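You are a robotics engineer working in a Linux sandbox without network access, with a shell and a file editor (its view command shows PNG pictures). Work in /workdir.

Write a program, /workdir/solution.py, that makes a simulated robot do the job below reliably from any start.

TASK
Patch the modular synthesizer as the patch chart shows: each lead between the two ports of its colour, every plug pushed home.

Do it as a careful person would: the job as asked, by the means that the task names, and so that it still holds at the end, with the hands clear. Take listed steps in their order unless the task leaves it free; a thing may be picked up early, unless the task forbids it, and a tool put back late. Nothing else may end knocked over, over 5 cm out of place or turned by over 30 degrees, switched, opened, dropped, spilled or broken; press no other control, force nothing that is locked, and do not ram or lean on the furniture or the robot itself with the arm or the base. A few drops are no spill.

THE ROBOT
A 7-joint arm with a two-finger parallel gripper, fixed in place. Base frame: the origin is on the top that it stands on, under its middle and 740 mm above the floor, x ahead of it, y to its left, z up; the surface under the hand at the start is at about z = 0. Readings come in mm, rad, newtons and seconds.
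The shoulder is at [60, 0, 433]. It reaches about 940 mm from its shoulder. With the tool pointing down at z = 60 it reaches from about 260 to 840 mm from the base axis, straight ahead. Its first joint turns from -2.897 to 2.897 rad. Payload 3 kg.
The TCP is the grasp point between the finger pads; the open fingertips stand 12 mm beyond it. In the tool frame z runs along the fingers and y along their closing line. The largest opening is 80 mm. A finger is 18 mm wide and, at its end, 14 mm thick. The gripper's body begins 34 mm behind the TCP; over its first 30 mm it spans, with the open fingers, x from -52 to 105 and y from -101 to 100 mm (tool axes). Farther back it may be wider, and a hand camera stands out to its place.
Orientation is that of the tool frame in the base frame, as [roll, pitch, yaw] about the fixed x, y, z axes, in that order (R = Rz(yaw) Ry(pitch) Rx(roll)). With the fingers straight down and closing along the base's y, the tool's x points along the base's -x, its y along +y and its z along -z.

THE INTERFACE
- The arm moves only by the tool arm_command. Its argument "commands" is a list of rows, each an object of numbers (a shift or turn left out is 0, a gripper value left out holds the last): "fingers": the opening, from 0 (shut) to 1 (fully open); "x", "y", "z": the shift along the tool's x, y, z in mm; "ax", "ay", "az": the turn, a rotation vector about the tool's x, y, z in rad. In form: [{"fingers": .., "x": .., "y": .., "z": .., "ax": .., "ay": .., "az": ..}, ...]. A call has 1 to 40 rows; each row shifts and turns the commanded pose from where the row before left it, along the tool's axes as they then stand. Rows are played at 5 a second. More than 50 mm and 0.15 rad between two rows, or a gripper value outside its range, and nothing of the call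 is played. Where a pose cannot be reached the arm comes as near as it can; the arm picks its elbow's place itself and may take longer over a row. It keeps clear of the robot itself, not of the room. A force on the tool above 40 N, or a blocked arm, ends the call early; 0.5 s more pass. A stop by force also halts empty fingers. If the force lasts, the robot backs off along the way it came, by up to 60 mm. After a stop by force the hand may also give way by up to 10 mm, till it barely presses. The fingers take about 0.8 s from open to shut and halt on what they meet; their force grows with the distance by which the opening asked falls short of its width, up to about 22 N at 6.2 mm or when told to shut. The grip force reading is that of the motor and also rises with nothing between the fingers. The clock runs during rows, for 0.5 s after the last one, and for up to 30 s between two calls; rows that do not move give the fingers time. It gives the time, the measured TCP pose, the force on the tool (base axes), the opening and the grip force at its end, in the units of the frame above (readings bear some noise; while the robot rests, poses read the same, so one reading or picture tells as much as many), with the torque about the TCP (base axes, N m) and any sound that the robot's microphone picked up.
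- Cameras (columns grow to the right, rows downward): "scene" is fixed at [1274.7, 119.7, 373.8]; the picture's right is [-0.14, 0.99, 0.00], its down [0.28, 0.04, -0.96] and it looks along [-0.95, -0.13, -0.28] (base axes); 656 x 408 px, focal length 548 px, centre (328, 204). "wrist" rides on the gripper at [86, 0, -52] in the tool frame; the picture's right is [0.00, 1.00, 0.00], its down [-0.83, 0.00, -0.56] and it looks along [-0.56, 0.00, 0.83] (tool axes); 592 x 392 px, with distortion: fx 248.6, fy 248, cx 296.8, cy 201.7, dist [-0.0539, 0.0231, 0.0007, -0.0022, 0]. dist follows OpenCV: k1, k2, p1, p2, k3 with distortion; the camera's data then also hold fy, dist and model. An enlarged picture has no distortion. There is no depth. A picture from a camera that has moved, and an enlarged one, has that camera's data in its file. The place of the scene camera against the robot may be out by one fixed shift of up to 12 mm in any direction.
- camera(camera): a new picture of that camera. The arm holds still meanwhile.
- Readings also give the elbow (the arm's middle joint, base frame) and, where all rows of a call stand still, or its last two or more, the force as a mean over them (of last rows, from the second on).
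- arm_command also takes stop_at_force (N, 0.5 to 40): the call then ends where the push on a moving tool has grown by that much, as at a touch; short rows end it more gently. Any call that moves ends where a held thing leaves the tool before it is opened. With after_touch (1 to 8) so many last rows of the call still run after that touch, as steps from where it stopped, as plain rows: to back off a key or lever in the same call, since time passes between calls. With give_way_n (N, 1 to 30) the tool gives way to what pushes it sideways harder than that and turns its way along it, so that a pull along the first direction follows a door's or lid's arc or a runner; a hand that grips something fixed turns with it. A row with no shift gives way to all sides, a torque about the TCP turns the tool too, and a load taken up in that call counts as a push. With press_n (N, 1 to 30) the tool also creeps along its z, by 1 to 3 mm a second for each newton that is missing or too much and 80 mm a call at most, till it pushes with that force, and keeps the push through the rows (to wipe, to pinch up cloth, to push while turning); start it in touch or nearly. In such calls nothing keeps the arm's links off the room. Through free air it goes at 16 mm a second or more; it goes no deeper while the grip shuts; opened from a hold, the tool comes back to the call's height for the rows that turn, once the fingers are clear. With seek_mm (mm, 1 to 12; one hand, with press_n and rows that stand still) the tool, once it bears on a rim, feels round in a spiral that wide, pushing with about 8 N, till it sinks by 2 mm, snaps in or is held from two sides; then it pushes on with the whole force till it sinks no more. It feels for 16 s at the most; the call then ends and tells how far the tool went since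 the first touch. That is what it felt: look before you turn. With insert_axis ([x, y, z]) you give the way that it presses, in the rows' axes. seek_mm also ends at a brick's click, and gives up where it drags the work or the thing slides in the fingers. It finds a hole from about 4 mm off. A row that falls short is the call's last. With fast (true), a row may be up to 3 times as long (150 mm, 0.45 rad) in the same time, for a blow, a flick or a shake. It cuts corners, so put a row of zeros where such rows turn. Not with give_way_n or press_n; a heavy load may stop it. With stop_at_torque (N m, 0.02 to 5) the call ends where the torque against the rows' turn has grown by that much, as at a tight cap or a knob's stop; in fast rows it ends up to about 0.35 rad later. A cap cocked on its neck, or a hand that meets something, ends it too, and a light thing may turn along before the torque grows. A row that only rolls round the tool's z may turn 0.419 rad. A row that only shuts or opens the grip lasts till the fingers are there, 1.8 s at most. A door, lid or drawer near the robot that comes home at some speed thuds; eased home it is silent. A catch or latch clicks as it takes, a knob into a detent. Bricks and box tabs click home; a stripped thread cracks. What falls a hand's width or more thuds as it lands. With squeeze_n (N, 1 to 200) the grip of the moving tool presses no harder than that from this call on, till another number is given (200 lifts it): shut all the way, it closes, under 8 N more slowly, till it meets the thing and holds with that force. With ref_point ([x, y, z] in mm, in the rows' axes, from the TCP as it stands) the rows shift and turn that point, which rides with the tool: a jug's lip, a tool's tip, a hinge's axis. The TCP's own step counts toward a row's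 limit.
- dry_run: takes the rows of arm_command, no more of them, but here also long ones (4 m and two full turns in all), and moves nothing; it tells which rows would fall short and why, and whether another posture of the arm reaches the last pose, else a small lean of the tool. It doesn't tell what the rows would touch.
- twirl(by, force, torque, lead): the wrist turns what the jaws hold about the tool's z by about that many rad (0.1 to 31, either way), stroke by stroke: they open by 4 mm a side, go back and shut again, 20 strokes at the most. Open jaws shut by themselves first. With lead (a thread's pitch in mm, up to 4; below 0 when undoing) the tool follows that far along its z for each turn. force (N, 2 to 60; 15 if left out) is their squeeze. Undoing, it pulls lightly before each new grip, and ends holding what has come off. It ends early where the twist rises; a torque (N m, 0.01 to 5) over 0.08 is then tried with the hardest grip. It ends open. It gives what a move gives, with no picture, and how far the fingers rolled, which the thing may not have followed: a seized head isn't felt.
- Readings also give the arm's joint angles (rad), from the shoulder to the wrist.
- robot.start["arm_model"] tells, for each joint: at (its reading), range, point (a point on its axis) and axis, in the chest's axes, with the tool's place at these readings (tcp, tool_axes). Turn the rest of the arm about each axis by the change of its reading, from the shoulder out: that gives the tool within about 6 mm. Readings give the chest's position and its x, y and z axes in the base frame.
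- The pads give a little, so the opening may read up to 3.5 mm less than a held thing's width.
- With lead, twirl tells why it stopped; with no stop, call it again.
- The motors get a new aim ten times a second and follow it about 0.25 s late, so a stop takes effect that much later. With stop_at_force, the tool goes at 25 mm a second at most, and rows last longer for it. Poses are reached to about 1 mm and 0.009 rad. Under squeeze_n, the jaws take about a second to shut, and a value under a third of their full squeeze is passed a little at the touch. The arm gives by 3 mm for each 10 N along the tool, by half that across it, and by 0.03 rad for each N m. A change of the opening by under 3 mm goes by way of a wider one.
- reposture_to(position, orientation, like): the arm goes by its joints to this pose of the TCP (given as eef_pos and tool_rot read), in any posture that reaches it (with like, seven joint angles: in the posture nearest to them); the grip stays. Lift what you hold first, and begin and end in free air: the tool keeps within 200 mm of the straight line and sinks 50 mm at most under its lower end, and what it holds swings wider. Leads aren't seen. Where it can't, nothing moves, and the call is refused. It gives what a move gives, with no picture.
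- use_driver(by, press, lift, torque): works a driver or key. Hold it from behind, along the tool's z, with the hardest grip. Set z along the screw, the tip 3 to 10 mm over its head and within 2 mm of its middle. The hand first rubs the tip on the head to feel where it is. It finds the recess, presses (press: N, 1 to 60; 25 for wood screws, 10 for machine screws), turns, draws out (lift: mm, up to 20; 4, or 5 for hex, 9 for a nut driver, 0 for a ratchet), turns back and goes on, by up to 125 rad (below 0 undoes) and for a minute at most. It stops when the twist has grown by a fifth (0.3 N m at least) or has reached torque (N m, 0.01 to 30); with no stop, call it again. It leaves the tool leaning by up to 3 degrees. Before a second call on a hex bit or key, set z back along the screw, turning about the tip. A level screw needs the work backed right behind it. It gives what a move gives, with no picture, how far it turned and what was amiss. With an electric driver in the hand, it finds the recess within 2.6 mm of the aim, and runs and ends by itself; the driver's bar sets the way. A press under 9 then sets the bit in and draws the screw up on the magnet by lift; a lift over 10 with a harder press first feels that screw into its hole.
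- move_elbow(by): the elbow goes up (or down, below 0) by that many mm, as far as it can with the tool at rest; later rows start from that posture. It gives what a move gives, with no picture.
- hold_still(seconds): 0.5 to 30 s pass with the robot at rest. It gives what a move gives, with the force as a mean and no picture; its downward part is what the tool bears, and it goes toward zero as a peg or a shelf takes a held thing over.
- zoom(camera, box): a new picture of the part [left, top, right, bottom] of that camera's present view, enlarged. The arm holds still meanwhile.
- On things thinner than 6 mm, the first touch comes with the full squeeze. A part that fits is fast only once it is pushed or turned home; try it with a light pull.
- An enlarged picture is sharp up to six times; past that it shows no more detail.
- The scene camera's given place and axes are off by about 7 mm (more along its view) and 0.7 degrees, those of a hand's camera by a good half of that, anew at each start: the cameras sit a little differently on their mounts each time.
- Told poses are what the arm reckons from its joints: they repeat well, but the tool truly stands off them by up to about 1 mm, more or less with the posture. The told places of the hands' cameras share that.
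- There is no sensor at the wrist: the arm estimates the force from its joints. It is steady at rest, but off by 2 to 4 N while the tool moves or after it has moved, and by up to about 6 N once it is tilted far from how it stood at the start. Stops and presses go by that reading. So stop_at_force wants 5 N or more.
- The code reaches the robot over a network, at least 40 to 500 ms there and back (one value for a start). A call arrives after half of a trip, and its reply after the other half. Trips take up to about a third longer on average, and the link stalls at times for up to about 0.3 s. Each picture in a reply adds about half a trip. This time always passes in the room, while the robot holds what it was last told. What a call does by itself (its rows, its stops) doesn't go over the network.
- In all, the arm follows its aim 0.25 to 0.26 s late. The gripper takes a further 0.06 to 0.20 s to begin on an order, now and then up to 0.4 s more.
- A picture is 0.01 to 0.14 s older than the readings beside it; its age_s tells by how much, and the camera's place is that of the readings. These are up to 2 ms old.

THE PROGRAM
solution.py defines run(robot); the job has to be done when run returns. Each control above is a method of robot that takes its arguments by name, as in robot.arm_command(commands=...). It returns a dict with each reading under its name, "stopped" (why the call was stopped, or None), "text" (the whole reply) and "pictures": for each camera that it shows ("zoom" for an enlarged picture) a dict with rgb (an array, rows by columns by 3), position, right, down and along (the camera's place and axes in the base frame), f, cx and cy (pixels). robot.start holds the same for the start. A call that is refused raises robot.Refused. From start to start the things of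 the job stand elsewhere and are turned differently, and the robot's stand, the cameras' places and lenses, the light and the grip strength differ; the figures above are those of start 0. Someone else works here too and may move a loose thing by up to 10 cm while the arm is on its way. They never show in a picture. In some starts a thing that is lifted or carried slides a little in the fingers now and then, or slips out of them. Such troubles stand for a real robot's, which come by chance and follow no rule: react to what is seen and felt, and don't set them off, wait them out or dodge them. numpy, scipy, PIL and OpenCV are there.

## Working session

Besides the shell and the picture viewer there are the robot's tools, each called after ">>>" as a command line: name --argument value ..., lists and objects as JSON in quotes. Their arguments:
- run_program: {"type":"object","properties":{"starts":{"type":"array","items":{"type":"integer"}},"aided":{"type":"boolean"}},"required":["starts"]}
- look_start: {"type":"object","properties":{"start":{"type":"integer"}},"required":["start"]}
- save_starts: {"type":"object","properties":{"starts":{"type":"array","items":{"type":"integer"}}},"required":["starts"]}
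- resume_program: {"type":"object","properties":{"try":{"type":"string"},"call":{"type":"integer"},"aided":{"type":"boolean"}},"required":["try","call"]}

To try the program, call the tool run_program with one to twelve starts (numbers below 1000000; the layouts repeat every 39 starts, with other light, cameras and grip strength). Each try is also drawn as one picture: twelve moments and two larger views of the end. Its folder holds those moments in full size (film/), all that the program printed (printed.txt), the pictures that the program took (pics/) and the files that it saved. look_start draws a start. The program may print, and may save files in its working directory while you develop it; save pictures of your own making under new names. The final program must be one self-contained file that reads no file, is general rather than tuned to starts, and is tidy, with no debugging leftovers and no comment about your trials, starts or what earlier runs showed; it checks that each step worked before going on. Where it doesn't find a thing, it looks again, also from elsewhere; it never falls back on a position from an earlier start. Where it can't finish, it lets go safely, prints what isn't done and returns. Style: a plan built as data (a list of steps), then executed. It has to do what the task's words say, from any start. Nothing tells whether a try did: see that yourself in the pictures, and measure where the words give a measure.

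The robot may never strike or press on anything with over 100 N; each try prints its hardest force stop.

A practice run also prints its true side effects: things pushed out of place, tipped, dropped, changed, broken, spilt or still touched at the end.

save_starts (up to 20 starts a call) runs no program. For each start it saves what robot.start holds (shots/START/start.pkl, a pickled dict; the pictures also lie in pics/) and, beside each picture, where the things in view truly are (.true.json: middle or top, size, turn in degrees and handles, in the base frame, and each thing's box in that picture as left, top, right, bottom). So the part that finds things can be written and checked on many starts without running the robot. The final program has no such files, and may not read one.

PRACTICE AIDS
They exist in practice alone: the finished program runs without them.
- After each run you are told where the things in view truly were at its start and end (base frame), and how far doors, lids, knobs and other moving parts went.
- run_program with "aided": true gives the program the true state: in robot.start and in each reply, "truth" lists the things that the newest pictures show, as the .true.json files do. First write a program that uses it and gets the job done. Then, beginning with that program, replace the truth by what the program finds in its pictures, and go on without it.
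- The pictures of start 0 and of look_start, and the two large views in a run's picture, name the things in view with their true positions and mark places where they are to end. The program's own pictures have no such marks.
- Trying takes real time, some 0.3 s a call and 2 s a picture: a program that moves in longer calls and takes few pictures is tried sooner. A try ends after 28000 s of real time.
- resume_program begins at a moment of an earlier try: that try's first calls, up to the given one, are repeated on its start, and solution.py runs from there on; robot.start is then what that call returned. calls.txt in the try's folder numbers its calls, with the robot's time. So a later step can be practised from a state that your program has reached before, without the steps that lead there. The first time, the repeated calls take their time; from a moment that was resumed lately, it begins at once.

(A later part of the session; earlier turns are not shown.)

```bash
cd /workdir; ls; ls dev src; wc -l src/*; cat dev/build.sh
```

```text
dev
pics
runs
shots
solution.py
src
start0
view
dev:
aims.py
base.py
build.sh
cal0.pkl
col.py
e1.py
e10.py
e2.py
e3.py
e4.py
e5.py
e6.py
e7.py
e8.py
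e9.py
geo.py
hooks.py
k2.py
k3.py
k4.py
k5.py
k6.py
k7.py
kin.py
lay.py
log.sh
looks.py
mock.py
mont.py
offline.py
quiet.py
replay.py
src_v1
src_v2
src_v3
src_v4
sv0.pkl
sv10.pkl
sv13.pkl
sv6.pkl
t1.py
t10.py
t11.py
t12.py
t13.py
t2.py
t3.py
t4.py
t5.py
t6.py
t7.py
t8.py
t9.py
variants.py

src:
a_geometry.py
b_panel.py
c_plugs.py
d_arm.py
e_plan.py
f_job.py
  192 src/a_geometry.py
  181 src/b_panel.py
  215 src/c_plugs.py
  246 src/d_arm.py
  318 src/e_plan.py
  393 src/f_job.py
 1545 total
#!/bin/bash
# dev/build.sh dev "snap names" [run_folder call] | final
cd /workdir
if [ "$1" = final ]; then cat src/[a-z]_*.py | grep -v '#DEV$' > solution.py
else cat src/[a-z]_*.py dev/hooks.py > solution.py; echo "SNAPS = '$2'.split()" >> solution.py
 if [ -n "$3" ]; then echo "RESUME = ('$3', $4)" >> solution.py; else echo "RESUME = None" >> solution.py; fi; fi
python3 -c "import ast;ast.parse(open('solution.py').read())" && wc -l solution.py
```

```bash
cd /workdir; cat src/a_geometry.py src/b_panel.py
```

```text
"""Patch a modular synthesizer as its patch chart shows.

The wrist camera finds the panel, calibrates itself on the jacks and reads the chart. The plan
is then one step for each plug: find it, grip its barrel aslant, measure it in the fingers and
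press it into its jack. Lengths are in mm and angles in rad unless a name says otherwise.
"""
import contextlib
import heapq
import itertools
from collections import Counter, defaultdict, namedtuple
from functools import partial

import cv2
import numpy as np
from scipy.ndimage import map_coordinates
from scipy.optimize import least_squares
from scipy.sparse.csgraph import dijkstra
from scipy.spatial.transform import Rotation

UP = np.array([0.0, 0.0, 1.0])

# The chart's card, measured from the middle of the knobs in its drawing, with the stand behind it.
CARD_LOW, CARD_HIGH = np.array([-215.0, -260.0, -160.0]), np.array([215.0, 60.0, 2.0])

# The synthesizer in its own frame: x along the modules, y towards the knobs, z = 0 on the panel.
COLUMNS, COLUMN_PITCH, ROW_PITCH = 6, 55.0, 38.0
FRONT, BACK = 0, 1
KNOB_Y, KNOB_RADIUS, KNOB_HEIGHT = 64.0, 10.0, 12.0
CASE_LOW, CASE_HIGH = np.array([-179.0, -41.0, -60.0]), np.array([179.0, 83.0, 1.0])
PANEL_HEIGHT, MAT_THICKNESS, MAT_FRONT = 57.0, 11.0, -240.0
SHELF_LOW, SHELF_HIGH = np.array([-1500.0, 280.0, 585.0]), np.array([1500.0, 600.0, 1500.0])  # over the bench's back

# A plug: metal tip, coloured barrel, tapering strain relief.
TIP_LENGTH, BARREL_LENGTH, BARREL_RADIUS, BODY_LENGTH = 14.0, 26.0, 5.45, 36.0
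TIP_RADIUS, RELIEF_RADII = 1.75, (3.8, 2.75)
GRIP_SPOT = 17.0  # how far behind the barrel's front the pads hold it

# Hue range in degrees and least saturation, after white balance.
COLOURS = {"red": (-14, 11, 0.42), "orange": (13, 29, 0.55), "yellow": (39, 64, 0.48),
           "green": (95, 170, 0.25), "blue": (198, 240, 0.30), "purple": (247, 310, 0.25)}

CABLE_LENGTH = 245.0

# The hand as boxes in the tool frame, each from its low to its high corner.
OPENING, FINGER_CORNER = 29.0, np.array([9.0, 12.0])
FINGER_BOXES = np.array([[(-9, y, -37), (9, y + 14, 12)] for y in (OPENING / 2, -OPENING / 2 - 14)])
BODY_BOXES = np.array([[(x0, -half, z0), (x1, half, z1)] for x0, x1, half, z0, z1 in (
    (-20, 20, 101, -66, -37), (-31, 31, 101, -100, -66), (-52, -29, 18, -89, -50), (31, 80, 15, -100, -80),
    (78, 102, 15, -90, -57), (100, 114, 15, -82, -66), (-42, 42, 42, -260, -100))])
# The robot's stand in the base frame: plate, pedestal with the first link, and pole.
STAND_BOXES = (((-200, -120, 66), (147, 218, 101)), ((-200, -110, 0), (135, 110, 260)), ((-175, 150, 0), (-95, 230, 1500)))
WRIST_LENGTH, HUB_HEIGHT = 207.0, 350.0

Port = namedtuple("Port", "column row")
Plug = namedtuple("Plug", "front axis")  # middle of the barrel's front face; direction of the tip
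PORTS = [Port(column, row) for column in range(COLUMNS) for row in (FRONT, BACK)]


class Setback(Exception):
    """Something didn't go as meant; the step may be tried again."""


# ---------------------------------------------------------------- geometry

def unit(vector):
    return np.asarray(vector, float) / np.linalg.norm(vector)


def turn(rotation_vector):
    return Rotation.from_rotvec(rotation_vector).as_matrix()


def turn_of(matrix):
    return Rotation.from_matrix(matrix).as_rotvec()


def azimuth(vector):
    return np.arctan2(vector[1], vector[0])


def level(angle):
    return np.array([np.cos(angle), np.sin(angle), 0.0])


def wrapped(angle, low=-np.pi):
    return (angle - low) % (2 * np.pi) + low


def axes_from(z, x):
    """Right-handed axes with this z, and x as near to the given one as can be."""
    z = unit(z)
    x = unit(x - z * np.dot(x, z))
    return np.column_stack([x, np.cross(z, x), z])


class Pose(namedtuple("Pose", "at axes")):
    """A rigid frame."""

    def __matmul__(self, other):
        return Pose(self.place(other.at), self.axes @ other.axes)

    def inverse(self):
        return Pose(-self.at @ self.axes, self.axes.T)

    def place(self, points):
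        return self.at + np.asarray(points, float) @ self.axes.T

    def local(self, points):
        return (np.asarray(points, float) - self.at) @ self.axes

    def shifted(self, by):
        return Pose(self.at + by, self.axes)

    def at_height(self, z):
        return self.shifted(UP * (z - self.at[2]))

    def carry(self, plug):
        return Plug(self.place(plug.front), self.axes @ plug.axis)


def distances(points, others):
    """From each of the points to each of the others."""
    return np.linalg.norm(np.reshape(points, (-1, 1, 3)) - np.reshape(others, (1, -1, 3)), axis=-1)


def between(start, goal, share=0.5):
    return Pose(start.at + (goal.at - start.at) * share, turn(turn_of(goal.axes @ start.axes.T) * share) @ start.axes)


def jack_spot(port):
    return np.array([(port.column - (COLUMNS - 1) / 2) * COLUMN_PITCH, (port.row - 0.5) * ROW_PITCH, 0])


def knob_spots():
    return np.array([[jack_spot(Port(column, BACK))[0], KNOB_Y, 0] for column in range(COLUMNS)])


def tip_of(plug):
    return plug.front + plug.axis * TIP_LENGTH


def middle_of(plug):
    return plug.front - plug.axis * BARREL_LENGTH / 2


class View:
    """A picture of the wrist camera with its lens model."""

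    def __init__(self, picture, correction=np.zeros(6)):
        left, _, right = np.linalg.svd(np.column_stack([picture[k] for k in ("right", "down", "along")]))
        self.rgb = picture["rgb"]
        self.told = Pose(np.array(picture["position"], float), left @ right)
        self.focal = np.array([picture["f"], picture.get("fy", picture["f"])], float)
        self.centre = np.array([picture["cx"], picture["cy"]], float) - 0.5
        self.distortion = np.array(picture.get("dist", np.zeros(5)), float)
        self.correct(correction)

    def correct(self, correction):
        """Apply the error of the camera's mount: a shift and a turn in the camera's axes."""
        self.pose = self.told @ Pose(correction[:3], turn(correction[3:]))

    def project(self, points):
        """Pixels and depths of base-frame points."""
        seen = self.pose.local(points)
        depth = np.maximum(seen[..., 2], 1.0)
        x, y = seen[..., 0] / depth, seen[..., 1] / depth
        k1, k2, p1, p2, k3 = self.distortion
        r2 = np.minimum(x * x + y * y, 3.0)
        gain = 1 + r2 * (k1 + r2 * (k2 + r2 * k3))
        bent = np.stack([x * gain + 2 * p1 * x * y + p2 * (r2 + 2 * x * x),
                         y * gain + 2 * p2 * x * y + p1 * (r2 + 2 * y * y)], -1)
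        return bent * self.focal + self.centre, depth

    def shows(self, pixels):
        """Which pixels lie in the picture, and not on the shut fingers at its lower edge."""
        x, y = np.moveaxis((pixels - self.centre) / self.focal, -1, 0)
        on_fingers = (y > 0.31) & (np.abs(x) < 0.65 * y - 0.05)
        return ((pixels > 1) & (pixels < np.array(self.rgb.shape[1::-1]) - 2)).all(-1) & ~on_fingers

    def rays(self, pixels):
        flat = ((np.asarray(pixels, float) - self.centre) / self.focal).reshape(-1, 1, 2)
        flat = cv2.undistortPoints(flat, np.eye(3), self.distortion).reshape(-1, 2)
        rays = np.column_stack([flat, np.ones(len(flat))]) @ self.pose.axes.T
        return rays / np.linalg.norm(rays, axis=1, keepdims=True)

    def flatten(self, plane, xs, ys):
        """The picture as it would look painted on the xy plane of that frame."""
        x, y = np.meshgrid(xs, ys)
        pixels = self.project(plane.place(np.stack([x, y, 0 * x], -1)))[0].astype(np.float32)
        return cv2.remap(self.rgb, pixels[..., 0], pixels[..., 1], cv2.INTER_CUBIC)


# ---------------------------------------------------------------- panel and chart

def disc_match(image, radius, margin, step, ring=False):
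    """For each pixel, how much it looks like the middle of a dark disc."""
    half = int(round((radius + margin) / step))
    r = np.hypot(*np.mgrid[-half:half + 1, -half:half + 1]) * step
    template = np.clip((r - radius) / step + 0.5, 0, 1) + (0.5 * ((r > 2) & (r < 2.8)) if ring else 0)
    grey = image.astype(np.float32).mean(2)
    match = cv2.matchTemplate(grey, cv2.GaussianBlur(template.astype(np.float32), (0, 0), 1), cv2.TM_CCOEFF_NORMED)
    contrast = cv2.GaussianBlur(grey, (0, 0), half) - cv2.GaussianBlur(grey, (0, 0), half / 3)
    return np.where(contrast > 2, np.pad(np.nan_to_num(match), half), 0).astype(np.float32)


def match_panel(view):
    """Score and frame of the best match of the panel's pattern of jacks and knobs."""
    step, reach = 2.0, 100
    xs = np.arange(-1000, 1000, step)
    flat = view.flatten(Pose(UP * PANEL_HEIGHT, np.eye(3)), xs, xs)
    jacks = cv2.dilate(np.maximum(disc_match(flat, 6.5, 4, step), 0), np.ones((3, 3)))
    knobs = cv2.dilate(np.maximum(disc_match(flat, KNOB_RADIUS + 1, 5, step), 0), np.ones((7, 7)))
    rows, columns = np.nonzero(cv2.blur((jacks > 0.6).astype(np.float32), (81, 81)) > 0.015)
    inside = (np.minimum(rows, columns) >= reach) & (np.maximum(rows, columns) < len(xs) - reach)
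    rows, columns = rows[inside], columns[inside]
    parts = [(jacks, jack_spot(port)) for port in PORTS] + [(knobs, spot) for spot in knob_spots()]
    best = (0.0, None)
    for yaw in np.radians(np.arange(0, 360, 2)) if len(rows) else []:
        axes, score = turn(UP * yaw), 0
        for response, spot in parts:
            dx, dy, _ = np.round(axes @ spot / step).astype(int)
            score = score + response[rows + dy, columns + dx] / len(parts)
        k = np.argmax(score)
        if score[k] > best[0]:
            best = (score[k], Pose(np.array([xs[columns[k]], xs[rows[k]], PANEL_HEIGHT]), axes))
    return best


def sight_jacks(view, panel, reach):
    """The pixel of each empty jack that shows within `reach` of where it is expected."""
    step, sightings = 0.5, {}
    span = np.arange(-reach - 9, reach + 9.1, step)
    for port in PORTS:
        plane = panel.shifted(panel.axes @ jack_spot(port))
        if not view.shows(view.project(plane.at)[0]):
            continue
        match = disc_match(view.flatten(plane, span, span), 6.5, 2, step, ring=True)
        row, column = np.unravel_index(np.argmax(match), match.shape)
        if match[row, column] > 0.78 and max(abs(span[row]), abs(span[column])) < reach:
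            weight = np.maximum(match[row - 2:row + 3, column - 2:column + 3] - match[row, column] + 0.08, 0)
            x = weight.sum(0) @ span[column - 2:column + 3] / weight.sum()
            y = weight.sum(1) @ span[row - 2:row + 3] / weight.sum()
            sightings[port] = view.project(plane.place([x, y, 0]))[0]
    return sightings


def align_columns(views, panel):
    """The pattern also matches fairly well one column off; take the shift at which most jacks show."""
    shifts = [panel.shifted(panel.axes[:, 0] * COLUMN_PITCH * columns) for columns in (0, -1, 1)]
    return max(shifts, key=lambda shifted: sum(len(sight_jacks(view, shifted, 14)) for view in views))


def adjust_panel(views, panel, correction, reach):
    """Fit the panel's frame and the camera's mount error to the jacks in all the views."""
    sightings = [(view, sight_jacks(view, panel, reach)) for view in views]
    sightings = [(view, seen) for view, seen in sightings if len(seen) >= 3]
    if len(sightings) < 3:
        raise Setback("too few jacks show")

    def misfit(x):
        frame = Pose(x[6:9], turn(UP * x[9]))
        errors = []
        for view, seen in sightings:
            view.correct(x[:6])
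            pixels = view.project(frame.place([jack_spot(port) for port in seen]))[0]
            errors.append((pixels - list(seen.values())).ravel() / 0.3)
        return np.concatenate(errors + [x[:3] / 4, x[3:6] / 0.01])

    start = np.r_[correction, panel.at, azimuth(panel.axes[:, 0])]
    fit = least_squares(misfit, start, loss="soft_l1", x_scale=[1] * 3 + [0.005] * 3 + [1] * 3 + [0.005])
    trace("adjust", [len(s) for _, s in sightings], fit.x[:3], fit.x[3:6] * 1000, fit.x[6:], np.median(np.abs(fit.fun)))  #DEV
    if np.median(np.abs(fit.fun)) > 2:
        raise Setback("the views of the panel disagree")
    for view in views:
        view.correct(fit.x[:6])
    return Pose(fit.x[6:9], turn(UP * fit.x[9])), fit.x[:6]


def white_gains(views, panel):
    """The colour cast, from the grey of the panel."""
    pixels = np.vstack([view.flatten(panel, np.arange(-150, 150, 5), np.arange(-30, 50, 5)).reshape(-1, 3)
                        for view in views]).astype(float)
    pixels = pixels[(pixels.min(1) > 70) & (pixels.max(1) < 245)]
    return np.median(pixels / pixels.mean(1, keepdims=True), 0)


def colour_field(rgb, colour, gains, highlight_area):
    """Each pixel's distance from the edge of that colour's patches, positive inside them."""
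    hue, saturation, value = cv2.split(cv2.cvtColor((rgb / gains / 255).astype(np.float32), cv2.COLOR_RGB2HSV))
    low, high, least = COLOURS[colour]
    glare = np.clip((rgb[..., 0] - 235.0) / 15, 0, 1)  # where red is clipped, warm colours look paler and yellower
    mask = ((hue - 5 * glare - low) % 360 < high - low) & (saturation + 0.12 * glare > least) & (saturation * value > 0.065)
    mask = cv2.medianBlur(cv2.morphologyEx(mask.astype(np.uint8), cv2.MORPH_CLOSE, np.ones((3, 3))), 3)
    _, labels, stats, _ = cv2.connectedComponentsWithStats(1 - mask, connectivity=4)
    mask[stats[labels, cv2.CC_STAT_AREA] < highlight_area] = 1
    inside, outside = (np.minimum(cv2.distanceTransform(m, cv2.DIST_L2, cv2.DIST_MASK_PRECISE), 500)
                       for m in (mask, 1 - mask))
    return np.where(mask, inside - 0.5, 0.5 - outside)


def peaks(field, least, spacing):
    """Columns and rows of the field's local maxima, highest first."""
    rows, columns = np.nonzero((field >= least) & (field == cv2.dilate(field, np.ones((3, 3)))))
    found = []
    for k in np.argsort(-field[rows, columns])[:3000]:
        if all(np.hypot(columns[k] - x, rows[k] - y) > spacing for x, y in found):
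            found.append((columns[k], rows[k]))
            if len(found) == 80:
                break
    return np.array(found, int).reshape(-1, 2)


def find_chart(views, panel):
    """The frame of the card behind the synthesizer: x along it, y up it, z out of its face."""
    sift, points = cv2.SIFT_create(contrastThreshold=0.02), []
    features = [sift.detectAndCompute(cv2.cvtColor(view.rgb, cv2.COLOR_RGB2GRAY), None) for view in views]
    for i, j in itertools.combinations(range(len(views)), 2):
        pairs = [m for m, n in cv2.BFMatcher().knnMatch(features[i][1], features[j][1], k=2)
                 if m.distance < 0.8 * n.distance]
        if not pairs:
            continue
        a = views[i].rays([features[i][0][m.queryIdx].pt for m in pairs])
        b = views[j].rays([features[j][0][m.trainIdx].pt for m in pairs])
        base, normal = views[j].pose.at - views[i].pose.at, np.cross(a, b)
        size = np.maximum(np.linalg.norm(normal, axis=1), 1e-6)
        reach = (np.cross(base, b) * normal).sum(1) / size ** 2
        meet = (np.abs(normal @ base) / size < 3) & (reach > 100) & (reach < 800)
        points += list(views[i].pose.at + a[meet] * reach[meet, None])
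    points = np.array([p for p in points if 20 < p[2] < 400 and panel.local(p)[1] > CASE_HIGH[1] + 10])
    if len(points) < 20:
        raise Setback("no chart shows behind the synthesizer")
    best, random = np.zeros(len(points), bool), np.random.default_rng(0)
    for _ in range(400):
        p, q, r = points[random.choice(len(points), 3, replace=False)]
        normal = np.cross(q - p, r - p)
        on_plane = np.abs((points - p) @ normal) < 3 * np.linalg.norm(normal)
        best = on_plane if on_plane.sum() > best.sum() else best
    if best.sum() < 15:
        raise Setback("the chart's face wasn't found")
    middle = points[best].mean(0)
    normal = np.linalg.svd(points[best] - middle, full_matrices=False)[2][2]
    normal *= np.sign(normal @ (views[0].pose.at - middle))
    trace("chart", len(points), best.sum(), panel.local(middle), normal @ panel.axes)  #DEV
    return Pose(middle, axes_from(normal, np.cross(UP, normal)))


def read_chart(view, chart, gains):
    """The two ports of each colour, and the card's frame moved to the middle of the drawing's row of knobs."""
    xs, ys = np.arange(-320, 320), np.arange(-200, 220)
    flat = view.flatten(chart, xs, ys)
    dark = disc_match(flat, 10.5, 5, 1)
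    knobs = peaks(np.where(np.ptp(flat, axis=2) < 45, dark, 0).astype(np.float32), 0.7, 20)
    lines = [knobs[np.abs(knobs[:, 1] - y) < 8] for y in knobs[:, 1]]
    lines = [line[np.argsort(line[:, 0])] for line in lines if len(line) == COLUMNS]
    lines = [line for line in lines if np.ptp(np.diff(line[:, 0])) < 8]
    if not lines:
        raise Setback("the chart's row of knobs doesn't show")
    knob_x, knob_y = lines[0][:, 0], int(lines[0][:, 1].mean())
    hue, saturation, _ = cv2.split(cv2.cvtColor((cv2.blur(flat, (5, 5)) / gains / 255).astype(np.float32), cv2.COLOR_RGB2HSV))
    # The two rows of ports are the first heights below the knobs at which every column is coloured.
    coloured = cv2.erode(saturation, np.ones((7, 7)))[:knob_y, knob_x].min(1)
    rows = sorted(y for _, y in peaks(coloured[:, None], max(0.17, 0.6 * coloured.max()), 20))[-2:]
    middles = np.array([(low + high) / 2 for low, high, _ in COLOURS.values()])
    patch = {colour: () for colour in COLOURS}
    for port in PORTS if len(rows) == 2 else []:
        misses = np.abs(wrapped(np.radians(hue[rows[port.row], knob_x[port.column]] - middles)))
        patch[list(COLOURS)[np.argmin(misses)]] += (port,)
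    trace("read", knob_y - np.array(rows), coloured[rows], hue[rows][:, knob_x].round())  #DEV
    if any(len(ports) != 2 for ports in patch.values()):
        raise Setback("the chart couldn't be read")
    return patch, chart.shifted(chart.axes @ [xs[0] + knob_x.mean(), ys[knob_y], 0])
```

```bash
cd /workdir; cat src/c_plugs.py src/d_arm.py
```

```text
# ---------------------------------------------------------------- plugs

class Silhouette:
    """One colour's patches in one view."""

    def __init__(self, view, colour, gains):
        self.view = view
        doubled = cv2.resize(view.rgb, None, fx=2, fy=2, interpolation=cv2.INTER_CUBIC)
        field = colour_field(doubled, colour, gains, (view.focal[0] / 10) ** 2)
        self.field = cv2.GaussianBlur(field, (0, 0), 0.8) / 2

    def inset(self, points):
        """How far inside the patches the points appear, in mm at their own distance."""
        pixels, depth = self.view.project(points)
        spots = np.moveaxis(pixels[..., ::-1] * 2 + 0.5, -1, 0)
        return map_coordinates(self.field, spots, order=1, mode="nearest") * depth / self.view.focal[0]

    def seen_inset(self, points):
        """The same, but not a number where the view doesn't show the points."""
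        return np.where(self.view.shows(self.view.project(points)[0]), self.inset(points), np.nan)

    def sight_lines(self, spots, step):
        """For each of these places in the field, a row of points along its ray."""
        return self.view.pose.at + self.view.rays((spots - 0.5) / 2)[:, None] * np.arange(60, 500, step)[:, None]


def find_cable(silhouettes, wanted):
    """Points on the lead: where the middle of a thin patch in one view falls on such patches in the others."""
    found = [np.zeros((0, 3))]
    for silhouette in silhouettes:
        field = silhouette.field
        spots = np.argwhere((field > 0.2) & (field < 12) & (field > cv2.dilate(field, np.ones((3, 3))) - 0.2))
        if len(spots):
            spots = spots[np.unique(spots // 10, axis=0, return_index=True)[1]]
            points = silhouette.sight_lines(spots[::1 + len(spots) // 400, ::-1], 2)
            insets = np.array([other.seen_inset(points) for other in silhouettes])
            hits, misses = ((insets > -0.3) & (insets < 7)).sum(0), (insets < -1).sum(0)
            score = (hits - misses + np.nansum(np.clip(insets, -1, 2), 0) / 100) * (wanted(points) & (hits >= 3 + misses))
            found.append(points[np.arange(len(points)), score.argmax(1)][score.max(1) > 0])
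    points = np.vstack(found)
    points = points[np.unique(points // 6, axis=0, return_index=True)[1]]
    return points[(distances(points, points) < 12).sum(1) > 2] if len(points) else points


def outline(plug, eye):
    """Points on the plug's outline as seen from `eye`, and which of them aren't hidden by the barrel."""
    sight = eye - middle_of(plug)
    facing = unit(sight) @ plug.axis
    across = sight - plug.axis * (sight @ plug.axis)
    near = unit(across)
    side = np.cross(plug.axis, near)
    back = np.r_[np.linspace(1.5, BARREL_LENGTH - 2, 8), BARREL_LENGTH + np.array([3, 5.5, 8])]
    radius = np.where(back < BARREL_LENGTH, BARREL_RADIUS, np.interp(back, [BARREL_LENGTH, BODY_LENGTH], RELIEF_RADII))
    lean = np.minimum(radius / np.linalg.norm(across), 0.9)
    middles = plug.front - np.outer(back, plug.axis) + np.outer(radius * lean, near)
    widths = np.outer(radius * np.sqrt(1 - lean ** 2), side)
    bulge = -np.sign((eye - plug.front) @ plug.axis)
    rim = [plug.front + BARREL_RADIUS * (bulge * np.cos(a) * near + np.sin(a) * side)
           for a in (-0.9, -0.7, -0.5, 0.5, 0.7, 0.9)]
    clear = (back < BARREL_LENGTH) | ((back - BARREL_LENGTH) * np.sqrt(1 - facing ** 2) > 4.5 * abs(facing) + 1)
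    return np.vstack([middles + widths, middles - widths, rim]), np.r_[clear, clear, [True] * len(rim)]


def nudged(plug, x):
    """The plug shifted by x[:3] and turned about its middle by x[3:6]."""
    axis = turn(x[3:6]) @ plug.axis
    return Plug(middle_of(plug) + x[:3] + axis * BARREL_LENGTH / 2, axis)


def fit_plug(silhouettes, plug):
    """Fit the plug's outline to the views. Also gives the share of the outline that matches in each."""
    def errors(guess):
        result = []
        for silhouette in silhouettes:
            points, clear = outline(guess, silhouette.view.pose.at)
            result.append(np.where(clear, silhouette.seen_inset(points), np.nan))
        return np.array(result)

    def misfit(x):
        return np.r_[np.nan_to_num(errors(nudged(plug, x)) - x[6]).ravel(), x[:3] / 30, x[3:6] / 2, x[6] * 3]

    x = np.zeros(7)
    for scale in (1.5, 0.4):
        x = least_squares(misfit, x + 1e-3, loss="cauchy", f_scale=scale, x_scale=[1] * 3 + [0.07] * 3 + [1],
                          max_nfev=25).x
    error = np.abs(errors(nudged(plug, x)) - x[6])
    return nudged(plug, x), (error < 0.9).sum(1) / np.maximum(np.isfinite(error).sum(1), 15)


def sphere_directions(count):
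    k = np.arange(count) + 0.5
    z = 1 - 2 * k / count
    return np.column_stack([np.sqrt(1 - z * z) * np.cos(2.39996 * k), np.sqrt(1 - z * z) * np.sin(2.39996 * k), z])


def thickness_at(points, silhouettes):
    """How many views show each point, and its least and greatest inset; of several views, one may mislead."""
    insets = np.sort([silhouette.seen_inset(points) for silhouette in silhouettes], axis=0)
    count = np.isfinite(insets).sum(0)
    greatest = np.take_along_axis(insets, np.maximum(count - 2, 0)[None], 0)[0]
    return count, np.where(count > 3, insets[1], insets[0]), greatest


def profile_misfit(fronts, axes, silhouettes):
    """How far the thickness along each of these plugs is from a plug's, with nothing ahead and the cable behind."""
    backs = np.array([-6, -3, 0, 3, 7, 13, 19, 23, 30, 35, 42])
    profile = np.array([-3, -3, 0, 2.7, 4.7, 4.7, 4.7, 4.7, 3, 2.4, 1.7])
    count, least, _ = thickness_at(fronts[..., None, :] - axes[..., None, :] * backs[:, None], silhouettes)
    return np.where(count > 1, np.abs(np.clip(least, -3, 4.7) - profile), 2.5).sum(-1)


def plug_at(seed, silhouettes, wanted):
    """The plug that fits best round this point, if any fits well."""
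    axes = sphere_directions(600)
    fronts = seed + axes[:, None] * np.arange(4, 24, 3)[:, None]
    misfits, fits = profile_misfit(fronts, axes[:, None], silhouettes), []
    while len(fits) < 4 and misfits.min() < 20:
        a, s = np.unravel_index(np.argmin(misfits), misfits.shape)
        plug, shares = fit_plug(silhouettes, Plug(fronts[a, s], axes[a]))
        misfit = profile_misfit(*plug, silhouettes)
        trace("  cand", seed, plug.front, plug.axis, shares, misfits[a, s], misfit)  #DEV
        sound = np.sort(shares)[-3:].mean() > 0.7 and misfit < 18 and wanted(plug.front - np.outer([-8, 0, BARREL_LENGTH], plug.axis)).all()
        fits.append(((shares.mean() - misfit / 40) * sound, plug))
        misfits[axes @ axes[a] > 0.88] = np.inf
    score, plug = max(fits, key=lambda fit: fit[0], default=(0, None))
    return plug if score > 0 else None


def find_plugs(silhouettes, wanted):
    """The plugs that the views agree on, among the places for which `wanted` holds."""
    seeds = []
    for silhouette in silhouettes:
        spots = peaks(silhouette.field, 1.8, 10)
        if len(spots):
            points = silhouette.sight_lines(spots, 1.5)
            count, least, greatest = thickness_at(points, silhouettes)
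            thick = np.where(wanted(points) & (count > 2) & (greatest < BARREL_RADIUS + 2.5), least, -9)
            seeds += [(t.max(), p[np.argmax(t)]) for t, p in zip(thick, points) if t.max() > 3]
    plugs, tried = [], []
    for _, seed in sorted(seeds, key=lambda item: -item[0]):
        middles = [middle_of(plug) for plug in plugs]
        if len(tried) < 25 and distances(tried, seed).min(initial=99) > 9 and distances(middles, seed).min(initial=99) > 18:
            tried.append(seed)
            plug = plug_at(seed, silhouettes, wanted)
            if plug and distances(middles, middle_of(plug)).min(initial=99) > 9:
                plugs.append(plug)
    return plugs


def rise_in(silhouettes, jack):
    """How far above home a plug stands in the jack: infinite if there is none, and None if the views don't tell."""
    insets = np.array([silhouette.seen_inset(jack + UP * np.array([[15], [20], [24]])).max() for silhouette in silhouettes])
    if (insets < 0).sum() >= 3 and not (insets > 2.5).sum() >= 2:
        return np.inf
    showing = [silhouette for silhouette, inset in zip(silhouettes, insets) if inset > 2.5]
    if len(showing) < 2:
        return None
    plug, shares = max((fit_plug(showing, Plug(jack + UP * rise, -UP)) for rise in (0, 6)), key=lambda fit: fit[1].sum())
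    trace("  rise", plug.front - jack, plug.axis, shares)  #DEV
    upright = np.linalg.norm((middle_of(plug) - jack)[:2]) < 3.5 and plug.axis[2] < -0.95
    return (plug.front - jack)[2] if upright and np.sort(shares)[-2] > 0.65 else None


def plug_edges(facing):
    """Edge points (along the axis from the front, to the eye's side, across), their outward directions and weights."""
    hidden = BARREL_RADIUS * abs(facing) / np.sqrt(1 - facing ** 2)
    sides = [(along, BARREL_RADIUS, 0.6) for along in np.linspace(-1.5, 2 - BARREL_LENGTH, 8)]
    sides += [(along, TIP_RADIUS, 0.6) for along in (2, 5, 8, 11) if facing > 0 or along > hidden + 1]
    sides += [(-BARREL_LENGTH - back, np.interp(back, [0, BODY_LENGTH - BARREL_LENGTH], RELIEF_RADII), 0.6)
              for back in (2, 5, 8) if facing < 0 or back > hidden + 1]
    edges = [([along, 0, side * radius], [0, 0, side], weight) for along, radius, weight in sides for side in (-1, 1)]
    for along, a in itertools.product((0, -BARREL_LENGTH), np.linspace(-1.05, 1.05, 7)):
        rim = np.array([0, np.cos(a), np.sin(a)])
        edges.append((rim * BARREL_RADIUS + [along, 0, 0], [np.sqrt(1 - facing ** 2), *(-facing * rim[1:])], 1))
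    if facing > 0 or TIP_LENGTH > hidden + 3:
        edges.append(([TIP_LENGTH, 0, 0], [1, 0, 0], 2))
    return [np.array(column, float) for column in zip(*edges)]


def fit_held(view, hand, held):
    """The plug between the fingers, in the tool frame, from the picture's edges."""
    sight = unit(hand.local(view.pose.at) - middle_of(held))
    near = unit((sight - held.axis * (sight @ held.axis)) * [1, 0, 1])
    axes = np.column_stack([held.axis, near, [0, 1, 0]])
    points, normals, weights = plug_edges(sight @ held.axis)
    pivot = np.array([-GRIP_SPOT, 0, 0])
    # A shift towards the camera barely shows, so it has to be well borne out.
    leeway = np.array([4, 1.2, 1.2, 0.1] if held.axis[0] > 0 else [0.6, 3, 1.2, 0.1])
    logs = np.log(view.rgb.astype(np.float32) + 12)

    def moved(points, x):
        """For each row of x: slid by its first three numbers, and turned between the pads by the last."""
        (along, aside, across), cos, sin = (points - pivot).T, np.cos(x[:, 3:]), np.sin(x[:, 3:])
        turned = np.stack([along * cos - aside * sin, along * sin + aside * cos, across + 0 * cos], -1)
        return held.front + (turned + pivot + x[:, None, :3]) @ axes.T

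    def scores(x, image, width):
        pixels = [view.project(hand.place(moved(points + normals * side * width, x)))[0].astype(np.float32) for side in (-1, 1)]
        inner, outer = (cv2.remap(image, p[..., 0], p[..., 1], cv2.INTER_LINEAR, borderMode=cv2.BORDER_REPLICATE) for p in pixels)
        contrast = np.linalg.norm(inner - outer, axis=-1)
        return (contrast / (contrast + 0.35)) @ weights / weights.sum() - 0.02 * np.hypot(np.linalg.norm(x / leeway, axis=1), 0.3)

    best = np.zeros(4)
    for spans, counts, blur, width in (((9, 6, 1.2, 0.4), (23, 15, 5, 15), 2.0, 0.55), ((1.2, 1.2, 0.4, 0.08), (9, 9, 5, 9), 1.2, 0.3),
                                       ((0.4, 0.5, 0.12, 0.03), (9, 9, 5, 9), 1.0, 0.2)):
        grid = best + np.array(list(itertools.product(*(np.linspace(-s, s, n) for s, n in zip(spans, counts)))))
        score = scores(grid, cv2.GaussianBlur(logs, (0, 0), blur), width)
        best = grid[np.argmax(score)]
    trace("held", best[:3], np.degrees(best[3]), score.max())  #DEV
    global _edges; _edges = view.project(hand.place(moved(points, best[None])))[0][0]  #DEV
    trust = 1 - 0.65 * np.exp(-((best[1] + best[3] * (GRIP_SPOT + TIP_LENGTH)) / 4) ** 2)  # small ones are mostly noise
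    front, ahead = moved(np.array([[0.0, 0, 0], [1, 0, 0]]), best[None] * [1, trust, 0, trust])[0]
    return Plug(front, ahead - front)


# ---------------------------------------------------------------- the arm

def hand_axes(heading, tilt):
    """The camera's side of the hand faces `heading`; `tilt` swings the fingers from straight down to that side."""
    return axes_from(level(heading) * np.sin(tilt) - UP * np.cos(tilt), level(heading) * np.cos(tilt) + UP * np.sin(tilt))


def heading_of(hand):
    return azimuth(hand.axes[:, 1]) + np.pi / 2


def tilt_of(hand):
    return np.arctan2(hand.axes[:, 2] @ level(heading_of(hand)), -hand.axes[2, 2])


def hub_for(hand, swing=0.0, tilted=False):
    """A pose above this one and above everything on the table, where the arm is at ease."""
    axes = hand_axes(heading_of(hand) + swing, np.clip(tilt_of(hand), -0.85, 0.85) if tilted else 0)
    wrist = (hand.at - axes[:, 2] * WRIST_LENGTH) * [1, 1, 0]
    outwards = np.clip(np.linalg.norm(wrist), 400, 660) - np.linalg.norm(wrist)
    return Pose(hand.at + unit(wrist) * outwards, axes).at_height(HUB_HEIGHT)


def hubs_for(hand):
    """Hubs with their costs; the others are for when the wrist can't reach the first."""
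    return [(abs(swing) / 2 + tilted / 4, hub_for(hand, swing, tilted)) for swing in (0, -0.8, 0.8) for tilted in (False, True)]


def poses_along(path, step):
    """Even steps from the path's first pose through the others, the first left out."""
    poses = []
    for start, goal in zip(path, path[1:]):
        swing = turn_of(goal.axes @ start.axes.T)
        count = np.ceil(max(np.linalg.norm(goal.at - start.at) / step, np.linalg.norm(swing) / min(0.14, step / 180), 1))
        poses += [between(start, goal, share) for share in np.arange(1, count + 1) / count]
    return poses


def excess(amount, scale):
    """A cost that is 0 up to an amount of 0 and 1 at `scale`."""
    return (np.maximum(amount, 0) / scale) ** 2


class Linkage:
    """The arm's joints. It works on many postures at once, one in each row."""

    # Balls round the links: a blend of upper arm, elbow, wrist and flange, shifts along the elbow's and the wrist's axis, a radius.
    BALLS = np.array([[1, 0, 0, 0, 0, 0, 70], [0, 1, 0, 0, -55, 0, 80], [0, 1, 0, 0, 55, 0, 80], [0, 0.7, 0.3, 0, 0, 0, 65],
                      [0, 0.45, 0.55, 0, 0, 45, 65], [0, 0.2, 0.8, 0, 0, 75, 50], [0, 0, 1, 0, 0, 75, 58], [0, 0, 1, 0, 0, 0, 58],
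                      [0, 0, 0.5, 0.5, 0, 0, 60]])

    def __init__(self, start):
        model = {name: np.array(value) for name, value in start["arm_model"].items()}
        self.zero, self.limits, self.axes = model["at"], model["range"], model["axis"]
        self.points = model["point"] + start["chest position"]
        self.tool = Pose(model["tcp"] + start["chest position"], model["tool_axes"].T)
        self.skews = np.cross(np.eye(3), (self.axes / np.linalg.norm(self.axes, axis=1, keepdims=True))[:, None])

    def forward(self, joints):
        """The tool's place and axes, and each joint's point and axis."""
        angles = (joints - self.zero)[..., None, None]
        turns = np.eye(3) + np.sin(angles) * self.skews + (1 - np.cos(angles)) * (self.skews @ self.skews)
        axes, shift = np.tile(np.eye(3), (len(joints), 1, 1)), np.zeros((len(joints), 3))
        points, directions = [], []
        for k in range(7):
            points.append(axes @ self.points[k] + shift)
            directions.append(axes @ self.axes[k])
            axes = axes @ turns[:, k]
            shift = points[-1] - axes @ self.points[k]
        return axes @ self.tool.at + shift, axes @ self.tool.axes, np.stack(points, 1), np.stack(directions, 1)

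    def towards(self, joints, goal, most=np.inf):
        """The least change of the joints towards the goal, and how far off they were."""
        at, axes, points, directions = self.forward(joints)
        jacobian = np.concatenate([np.cross(directions, at[:, None] - points) / 300, directions], -1)
        swing = goal.axes @ axes.transpose(0, 2, 1)
        miss = np.column_stack([(goal.at - at) / 300, (swing - swing.transpose(0, 2, 1))[:, [2, 0, 1], [1, 2, 0]] / 2])
        size = np.linalg.norm(miss, axis=1)
        miss = miss * np.minimum(1, most / (size + 1e-9))[:, None]
        weights = np.linalg.solve(jacobian.transpose(0, 2, 1) @ jacobian + 1e-4 * np.eye(6), miss[..., None])
        return joints + (jacobian @ weights)[..., 0], size

    def postures(self, goal):
        """Postures that reach the goal, with the elbow in various places."""
        joints = np.array([[azimuth(goal.at) + swing, lean, -swing, 2.1, 0, 1, wrist] for swing, lean, wrist in
                           itertools.product(np.linspace(-1.5, 1.5, 9), (-0.5, 0.2, 0.9), (-3, -0.8, 1.4))])
        for _ in range(25):
            joints, miss = self.towards(joints, goal, most=0.3)
        joints = wrapped(joints, self.limits.mean(1) - np.pi)
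        aligned = (self.forward(joints)[1] * goal.axes).sum((1, 2)) > 2.9
        distinct = []
        for posture in joints[aligned & (miss < 0.003) & (self.margins(joints) > 0.1)]:
            if all(np.abs(posture - other).max() > 0.22 for other in distinct):
                distinct.append(posture)
        return np.reshape(distinct, (-1, 7))

    def margins(self, joints):
        return np.minimum(joints - self.limits[:, 0], self.limits[:, 1] - joints).min(-1)

    def follow(self, joints, path):
        """The joints at each step of the path, as the arm would move them."""
        track = [joints]
        for pose in poses_along(path, 35):
            track.append(self.towards(track[-1], pose)[0])
        return np.array(track)

    def strain(self, track, room):
        """For each posture: about 0 where the track is easy, more near limits and obstacles, infinite past them."""
        _, _, points, directions = self.forward(track.reshape(-1, 7))
        balls, radii = self.BALLS[:, :4] @ points[:, [2, 3, 5, 6]] + self.BALLS[:, 4:6] @ directions[:, [3, 5]], self.BALLS[:, 6]
        gaps = room.gaps(balls) - radii
        for side in (-75, 75):  # the shoulder's housing
            housing = self.points[0] + side * directions[:, None, 1]
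            gaps[:, 5:] = np.minimum(gaps[:, 5:], np.linalg.norm(balls[:, 5:] - housing, axis=-1) - radii[5:] - 80)
        gap = gaps.min(1).reshape(track.shape[:2]).min(0)
        elbow = points[:, 3, 2].reshape(track.shape[:2]).min(0)
        margin, jump = self.margins(track).min(0), np.abs(np.diff(track, axis=0)).max((0, 2))
        cost = excess(50 - gap, 25) + excess(0.35 - margin, 0.15) + excess(jump - 0.3, 0.15) + excess(700 - elbow, 200)
        self.last = np.column_stack([gap, margin, np.minimum(track - self.limits[:, 0], self.limits[:, 1] - track).min(0).argmin(1) + 1, jump, elbow])[np.argmin(np.where((gap > 5) & (margin > 0.06) & (jump < 0.7), cost, np.inf))] if len(gap) else 0  #DEV
        return np.where((gap > 5) & (margin > 0.06) & (jump < 0.7), cost, np.inf)


class Arm:
    """Moves, fingers and the wrist camera."""

    def __init__(self, robot):
        self.robot, self.state = robot, robot.start
        self.linkage = Linkage(robot.start)
        self.mount = self.pose.inverse() @ View(robot.start["pictures"]["wrist"]).told
        self.correction = np.zeros(6)

    @property
    def pose(self):
        return Pose(np.array(self.state["eef_pos"], float), Rotation.from_euler("xyz", self.state["tool_rot"]).as_matrix())

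    @property
    def joints(self):
        return np.array([self.state["joint angles"]], float)

    @property
    def opening(self):
        return self.state["gripper_width"]

    def command(self, rows, **options):
        self.state = self.robot.arm_command(commands=rows, **options)
        return self.state["stopped"]

    def steer(self, goals, step, opening):
        """Send the rows that lead through the goals; tells how far off the last one the hand ends."""
        poses = [self.pose] + poses_along([self.pose, *goals], step)
        expected = self.linkage.follow(self.joints, [self.pose, *goals])[-1, 0]  #DEV
        moves = [a.inverse() @ b for a, b in zip(poses, poses[1:])]
        rows = [dict(zip(("x", "y", "z", "ax", "ay", "az"), map(float, np.r_[move.at, turn_of(move.axes)]))) for move in moves]
        if opening is not None:
            rows[0]["fingers"] = opening / 80
        for first in range(0, len(rows), 40):
            if self.command(rows[first:first + 40]):
                trace("STOP", self.state["stopped"], self.pose.at)  #DEV
                raise Setback(f"a move was stopped ({self.state['stopped']})")
        miss = self.pose.inverse() @ goals[-1]
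        trace("  move", goals[-1].at.round(), len(rows), "miss %.1f %.3f" % (np.linalg.norm(miss.at), np.linalg.norm(turn_of(miss.axes))), "F %.0f" % np.linalg.norm(self.state["ft_force"]), self.joints[0], "dq %.2f" % np.abs(expected - self.joints[0]).max())  #DEV
        return max(np.linalg.norm(miss.at), np.linalg.norm(turn_of(miss.axes)) * 100)

    def move(self, *goals, step=45, opening=None):
        miss = self.steer(goals, step, opening)
        if 3 < miss < 15:
            miss = self.steer(goals[-1:], 10, None)
        if miss > 8:
            raise Setback("a pose is out of reach")

    def strain(self, path, room):
        """The strain of going through these poses from where the arm stands."""
        return self.linkage.strain(self.linkage.follow(self.joints, [self.pose, *path]), room)[0]

    def back_along(self, path):
        """Go back to the path's first pose from wherever on it the hand is."""
        nearest = np.argmin([np.linalg.norm(pose.at - self.pose.at) for pose in path])
        self.move(*path[nearest::-1], step=20)

    def reposture(self, pose, like):
        """Go to the pose by the joints; tells whether the robot found a way."""
        try:
            self.state = self.robot.reposture_to(position=pose.at.tolist(), like=like.tolist(),
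                                                 orientation=Rotation.from_matrix(pose.axes).as_euler("xyz").tolist())
        except self.robot.Refused as why:  #DEV
            trace("  refused", self.joints[0], like, str(why)[:200])  #DEV
            return False  #DEV
        except self.robot.Refused:
            return False
        trace("  reposture", like, self.joints[0] - like, self.state["stopped"], self.pose.at - pose.at)  #DEV
        if self.state["stopped"]:
            raise Setback(f"a move was stopped ({self.state['stopped']})")
        return True

    def prepare(self, first, rest, room):
        """Go to the hub that a path begins with, in the posture that makes the path easiest; tells whether there is one.

        The path comes in two parts: up to its hardest pose, and the rest.
        """
        linkage, hub, path = self.linkage, first[0], first + rest
        postures = linkage.follow(linkage.postures(first[-1]), first[::-1])[-1]
        track = self.joints + np.linspace(0, 1, 31)[:, None, None] * (postures - self.joints)
        places = linkage.forward(track.reshape(-1, 7))[0].reshape(31, -1, 3)
        stray = np.linalg.norm(places - np.linspace(self.pose.at, hub.at, 31)[:, None], axis=-1).max(0)
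        change = linkage.strain(track, room) / 2 + 0.7 + (stray / 120) ** 2
        costs, straight = linkage.strain(linkage.follow(postures, path), room) + change, self.strain(path, room)
        trace("  prepare", straight, costs.min(initial=np.inf), stray[np.argmin(costs)] if len(costs) else 0)  #DEV
        if any(self.reposture(hub, postures[k]) for k in np.argsort(costs)[:5] if costs[k] < straight):
            return True
        if np.isfinite(straight):
            self.move(hub)
        return np.isfinite(straight)

    def fingers(self, opening):
        self.command([{"fingers": opening / 80}])

    def press_down(self, force, seek):
        """Creep straight down, feel that far round for a hole and push into it; tells whether a snap was heard."""
        stopped = self.command([{}] * 3, press_n=force, seek_mm=seek, insert_axis=[float(v) for v in -self.pose.axes[2]])
        trace("press", force, seek, self.state["stopped"], [l for l in self.state["text"].split("\n") if "heard" in l or "touch" in l], self.opening, self.state["ft_force"])  #DEV
        snapped = "snap" in self.state["text"]
        if not stopped:  # the arm still pushes
            self.command([dict(zip("xyz", map(float, self.pose.axes[2] * max(self.state["ft_force"][2], 0) / 4)))])
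        return snapped

    def looking(self, eye, heading, pitch=0.0):
        """The hand pose that puts the camera at `eye`, looking down or by `pitch` towards the heading."""
        along = self.mount.axes[:, 2]
        axes = hand_axes(heading, pitch - np.arctan2(along[0], along[2]))
        return Pose(np.asarray(eye, float) - axes @ self.mount.at, axes)

    def look(self):
        return View(self.robot.camera(camera="wrist")["pictures"]["wrist"], self.correction)

    def look_between_fingers(self, spot):
        """An enlarged view of a tool-frame spot, and the hand's pose when it was taken."""
        lens = View(self.robot.start["pictures"]["wrist"])
        lens.pose = self.mount
        size = np.array(lens.rgb.shape[1::-1], float)
        half = size / 6.5
        middle = np.clip(lens.project(spot)[0], half, size - half)
        reply = self.robot.zoom(camera="wrist", box=[float(v) for v in np.r_[middle - half, middle + half]])
        view = View(reply["pictures"]["zoom"], self.correction)
        return view, view.told @ self.mount.inverse()
```

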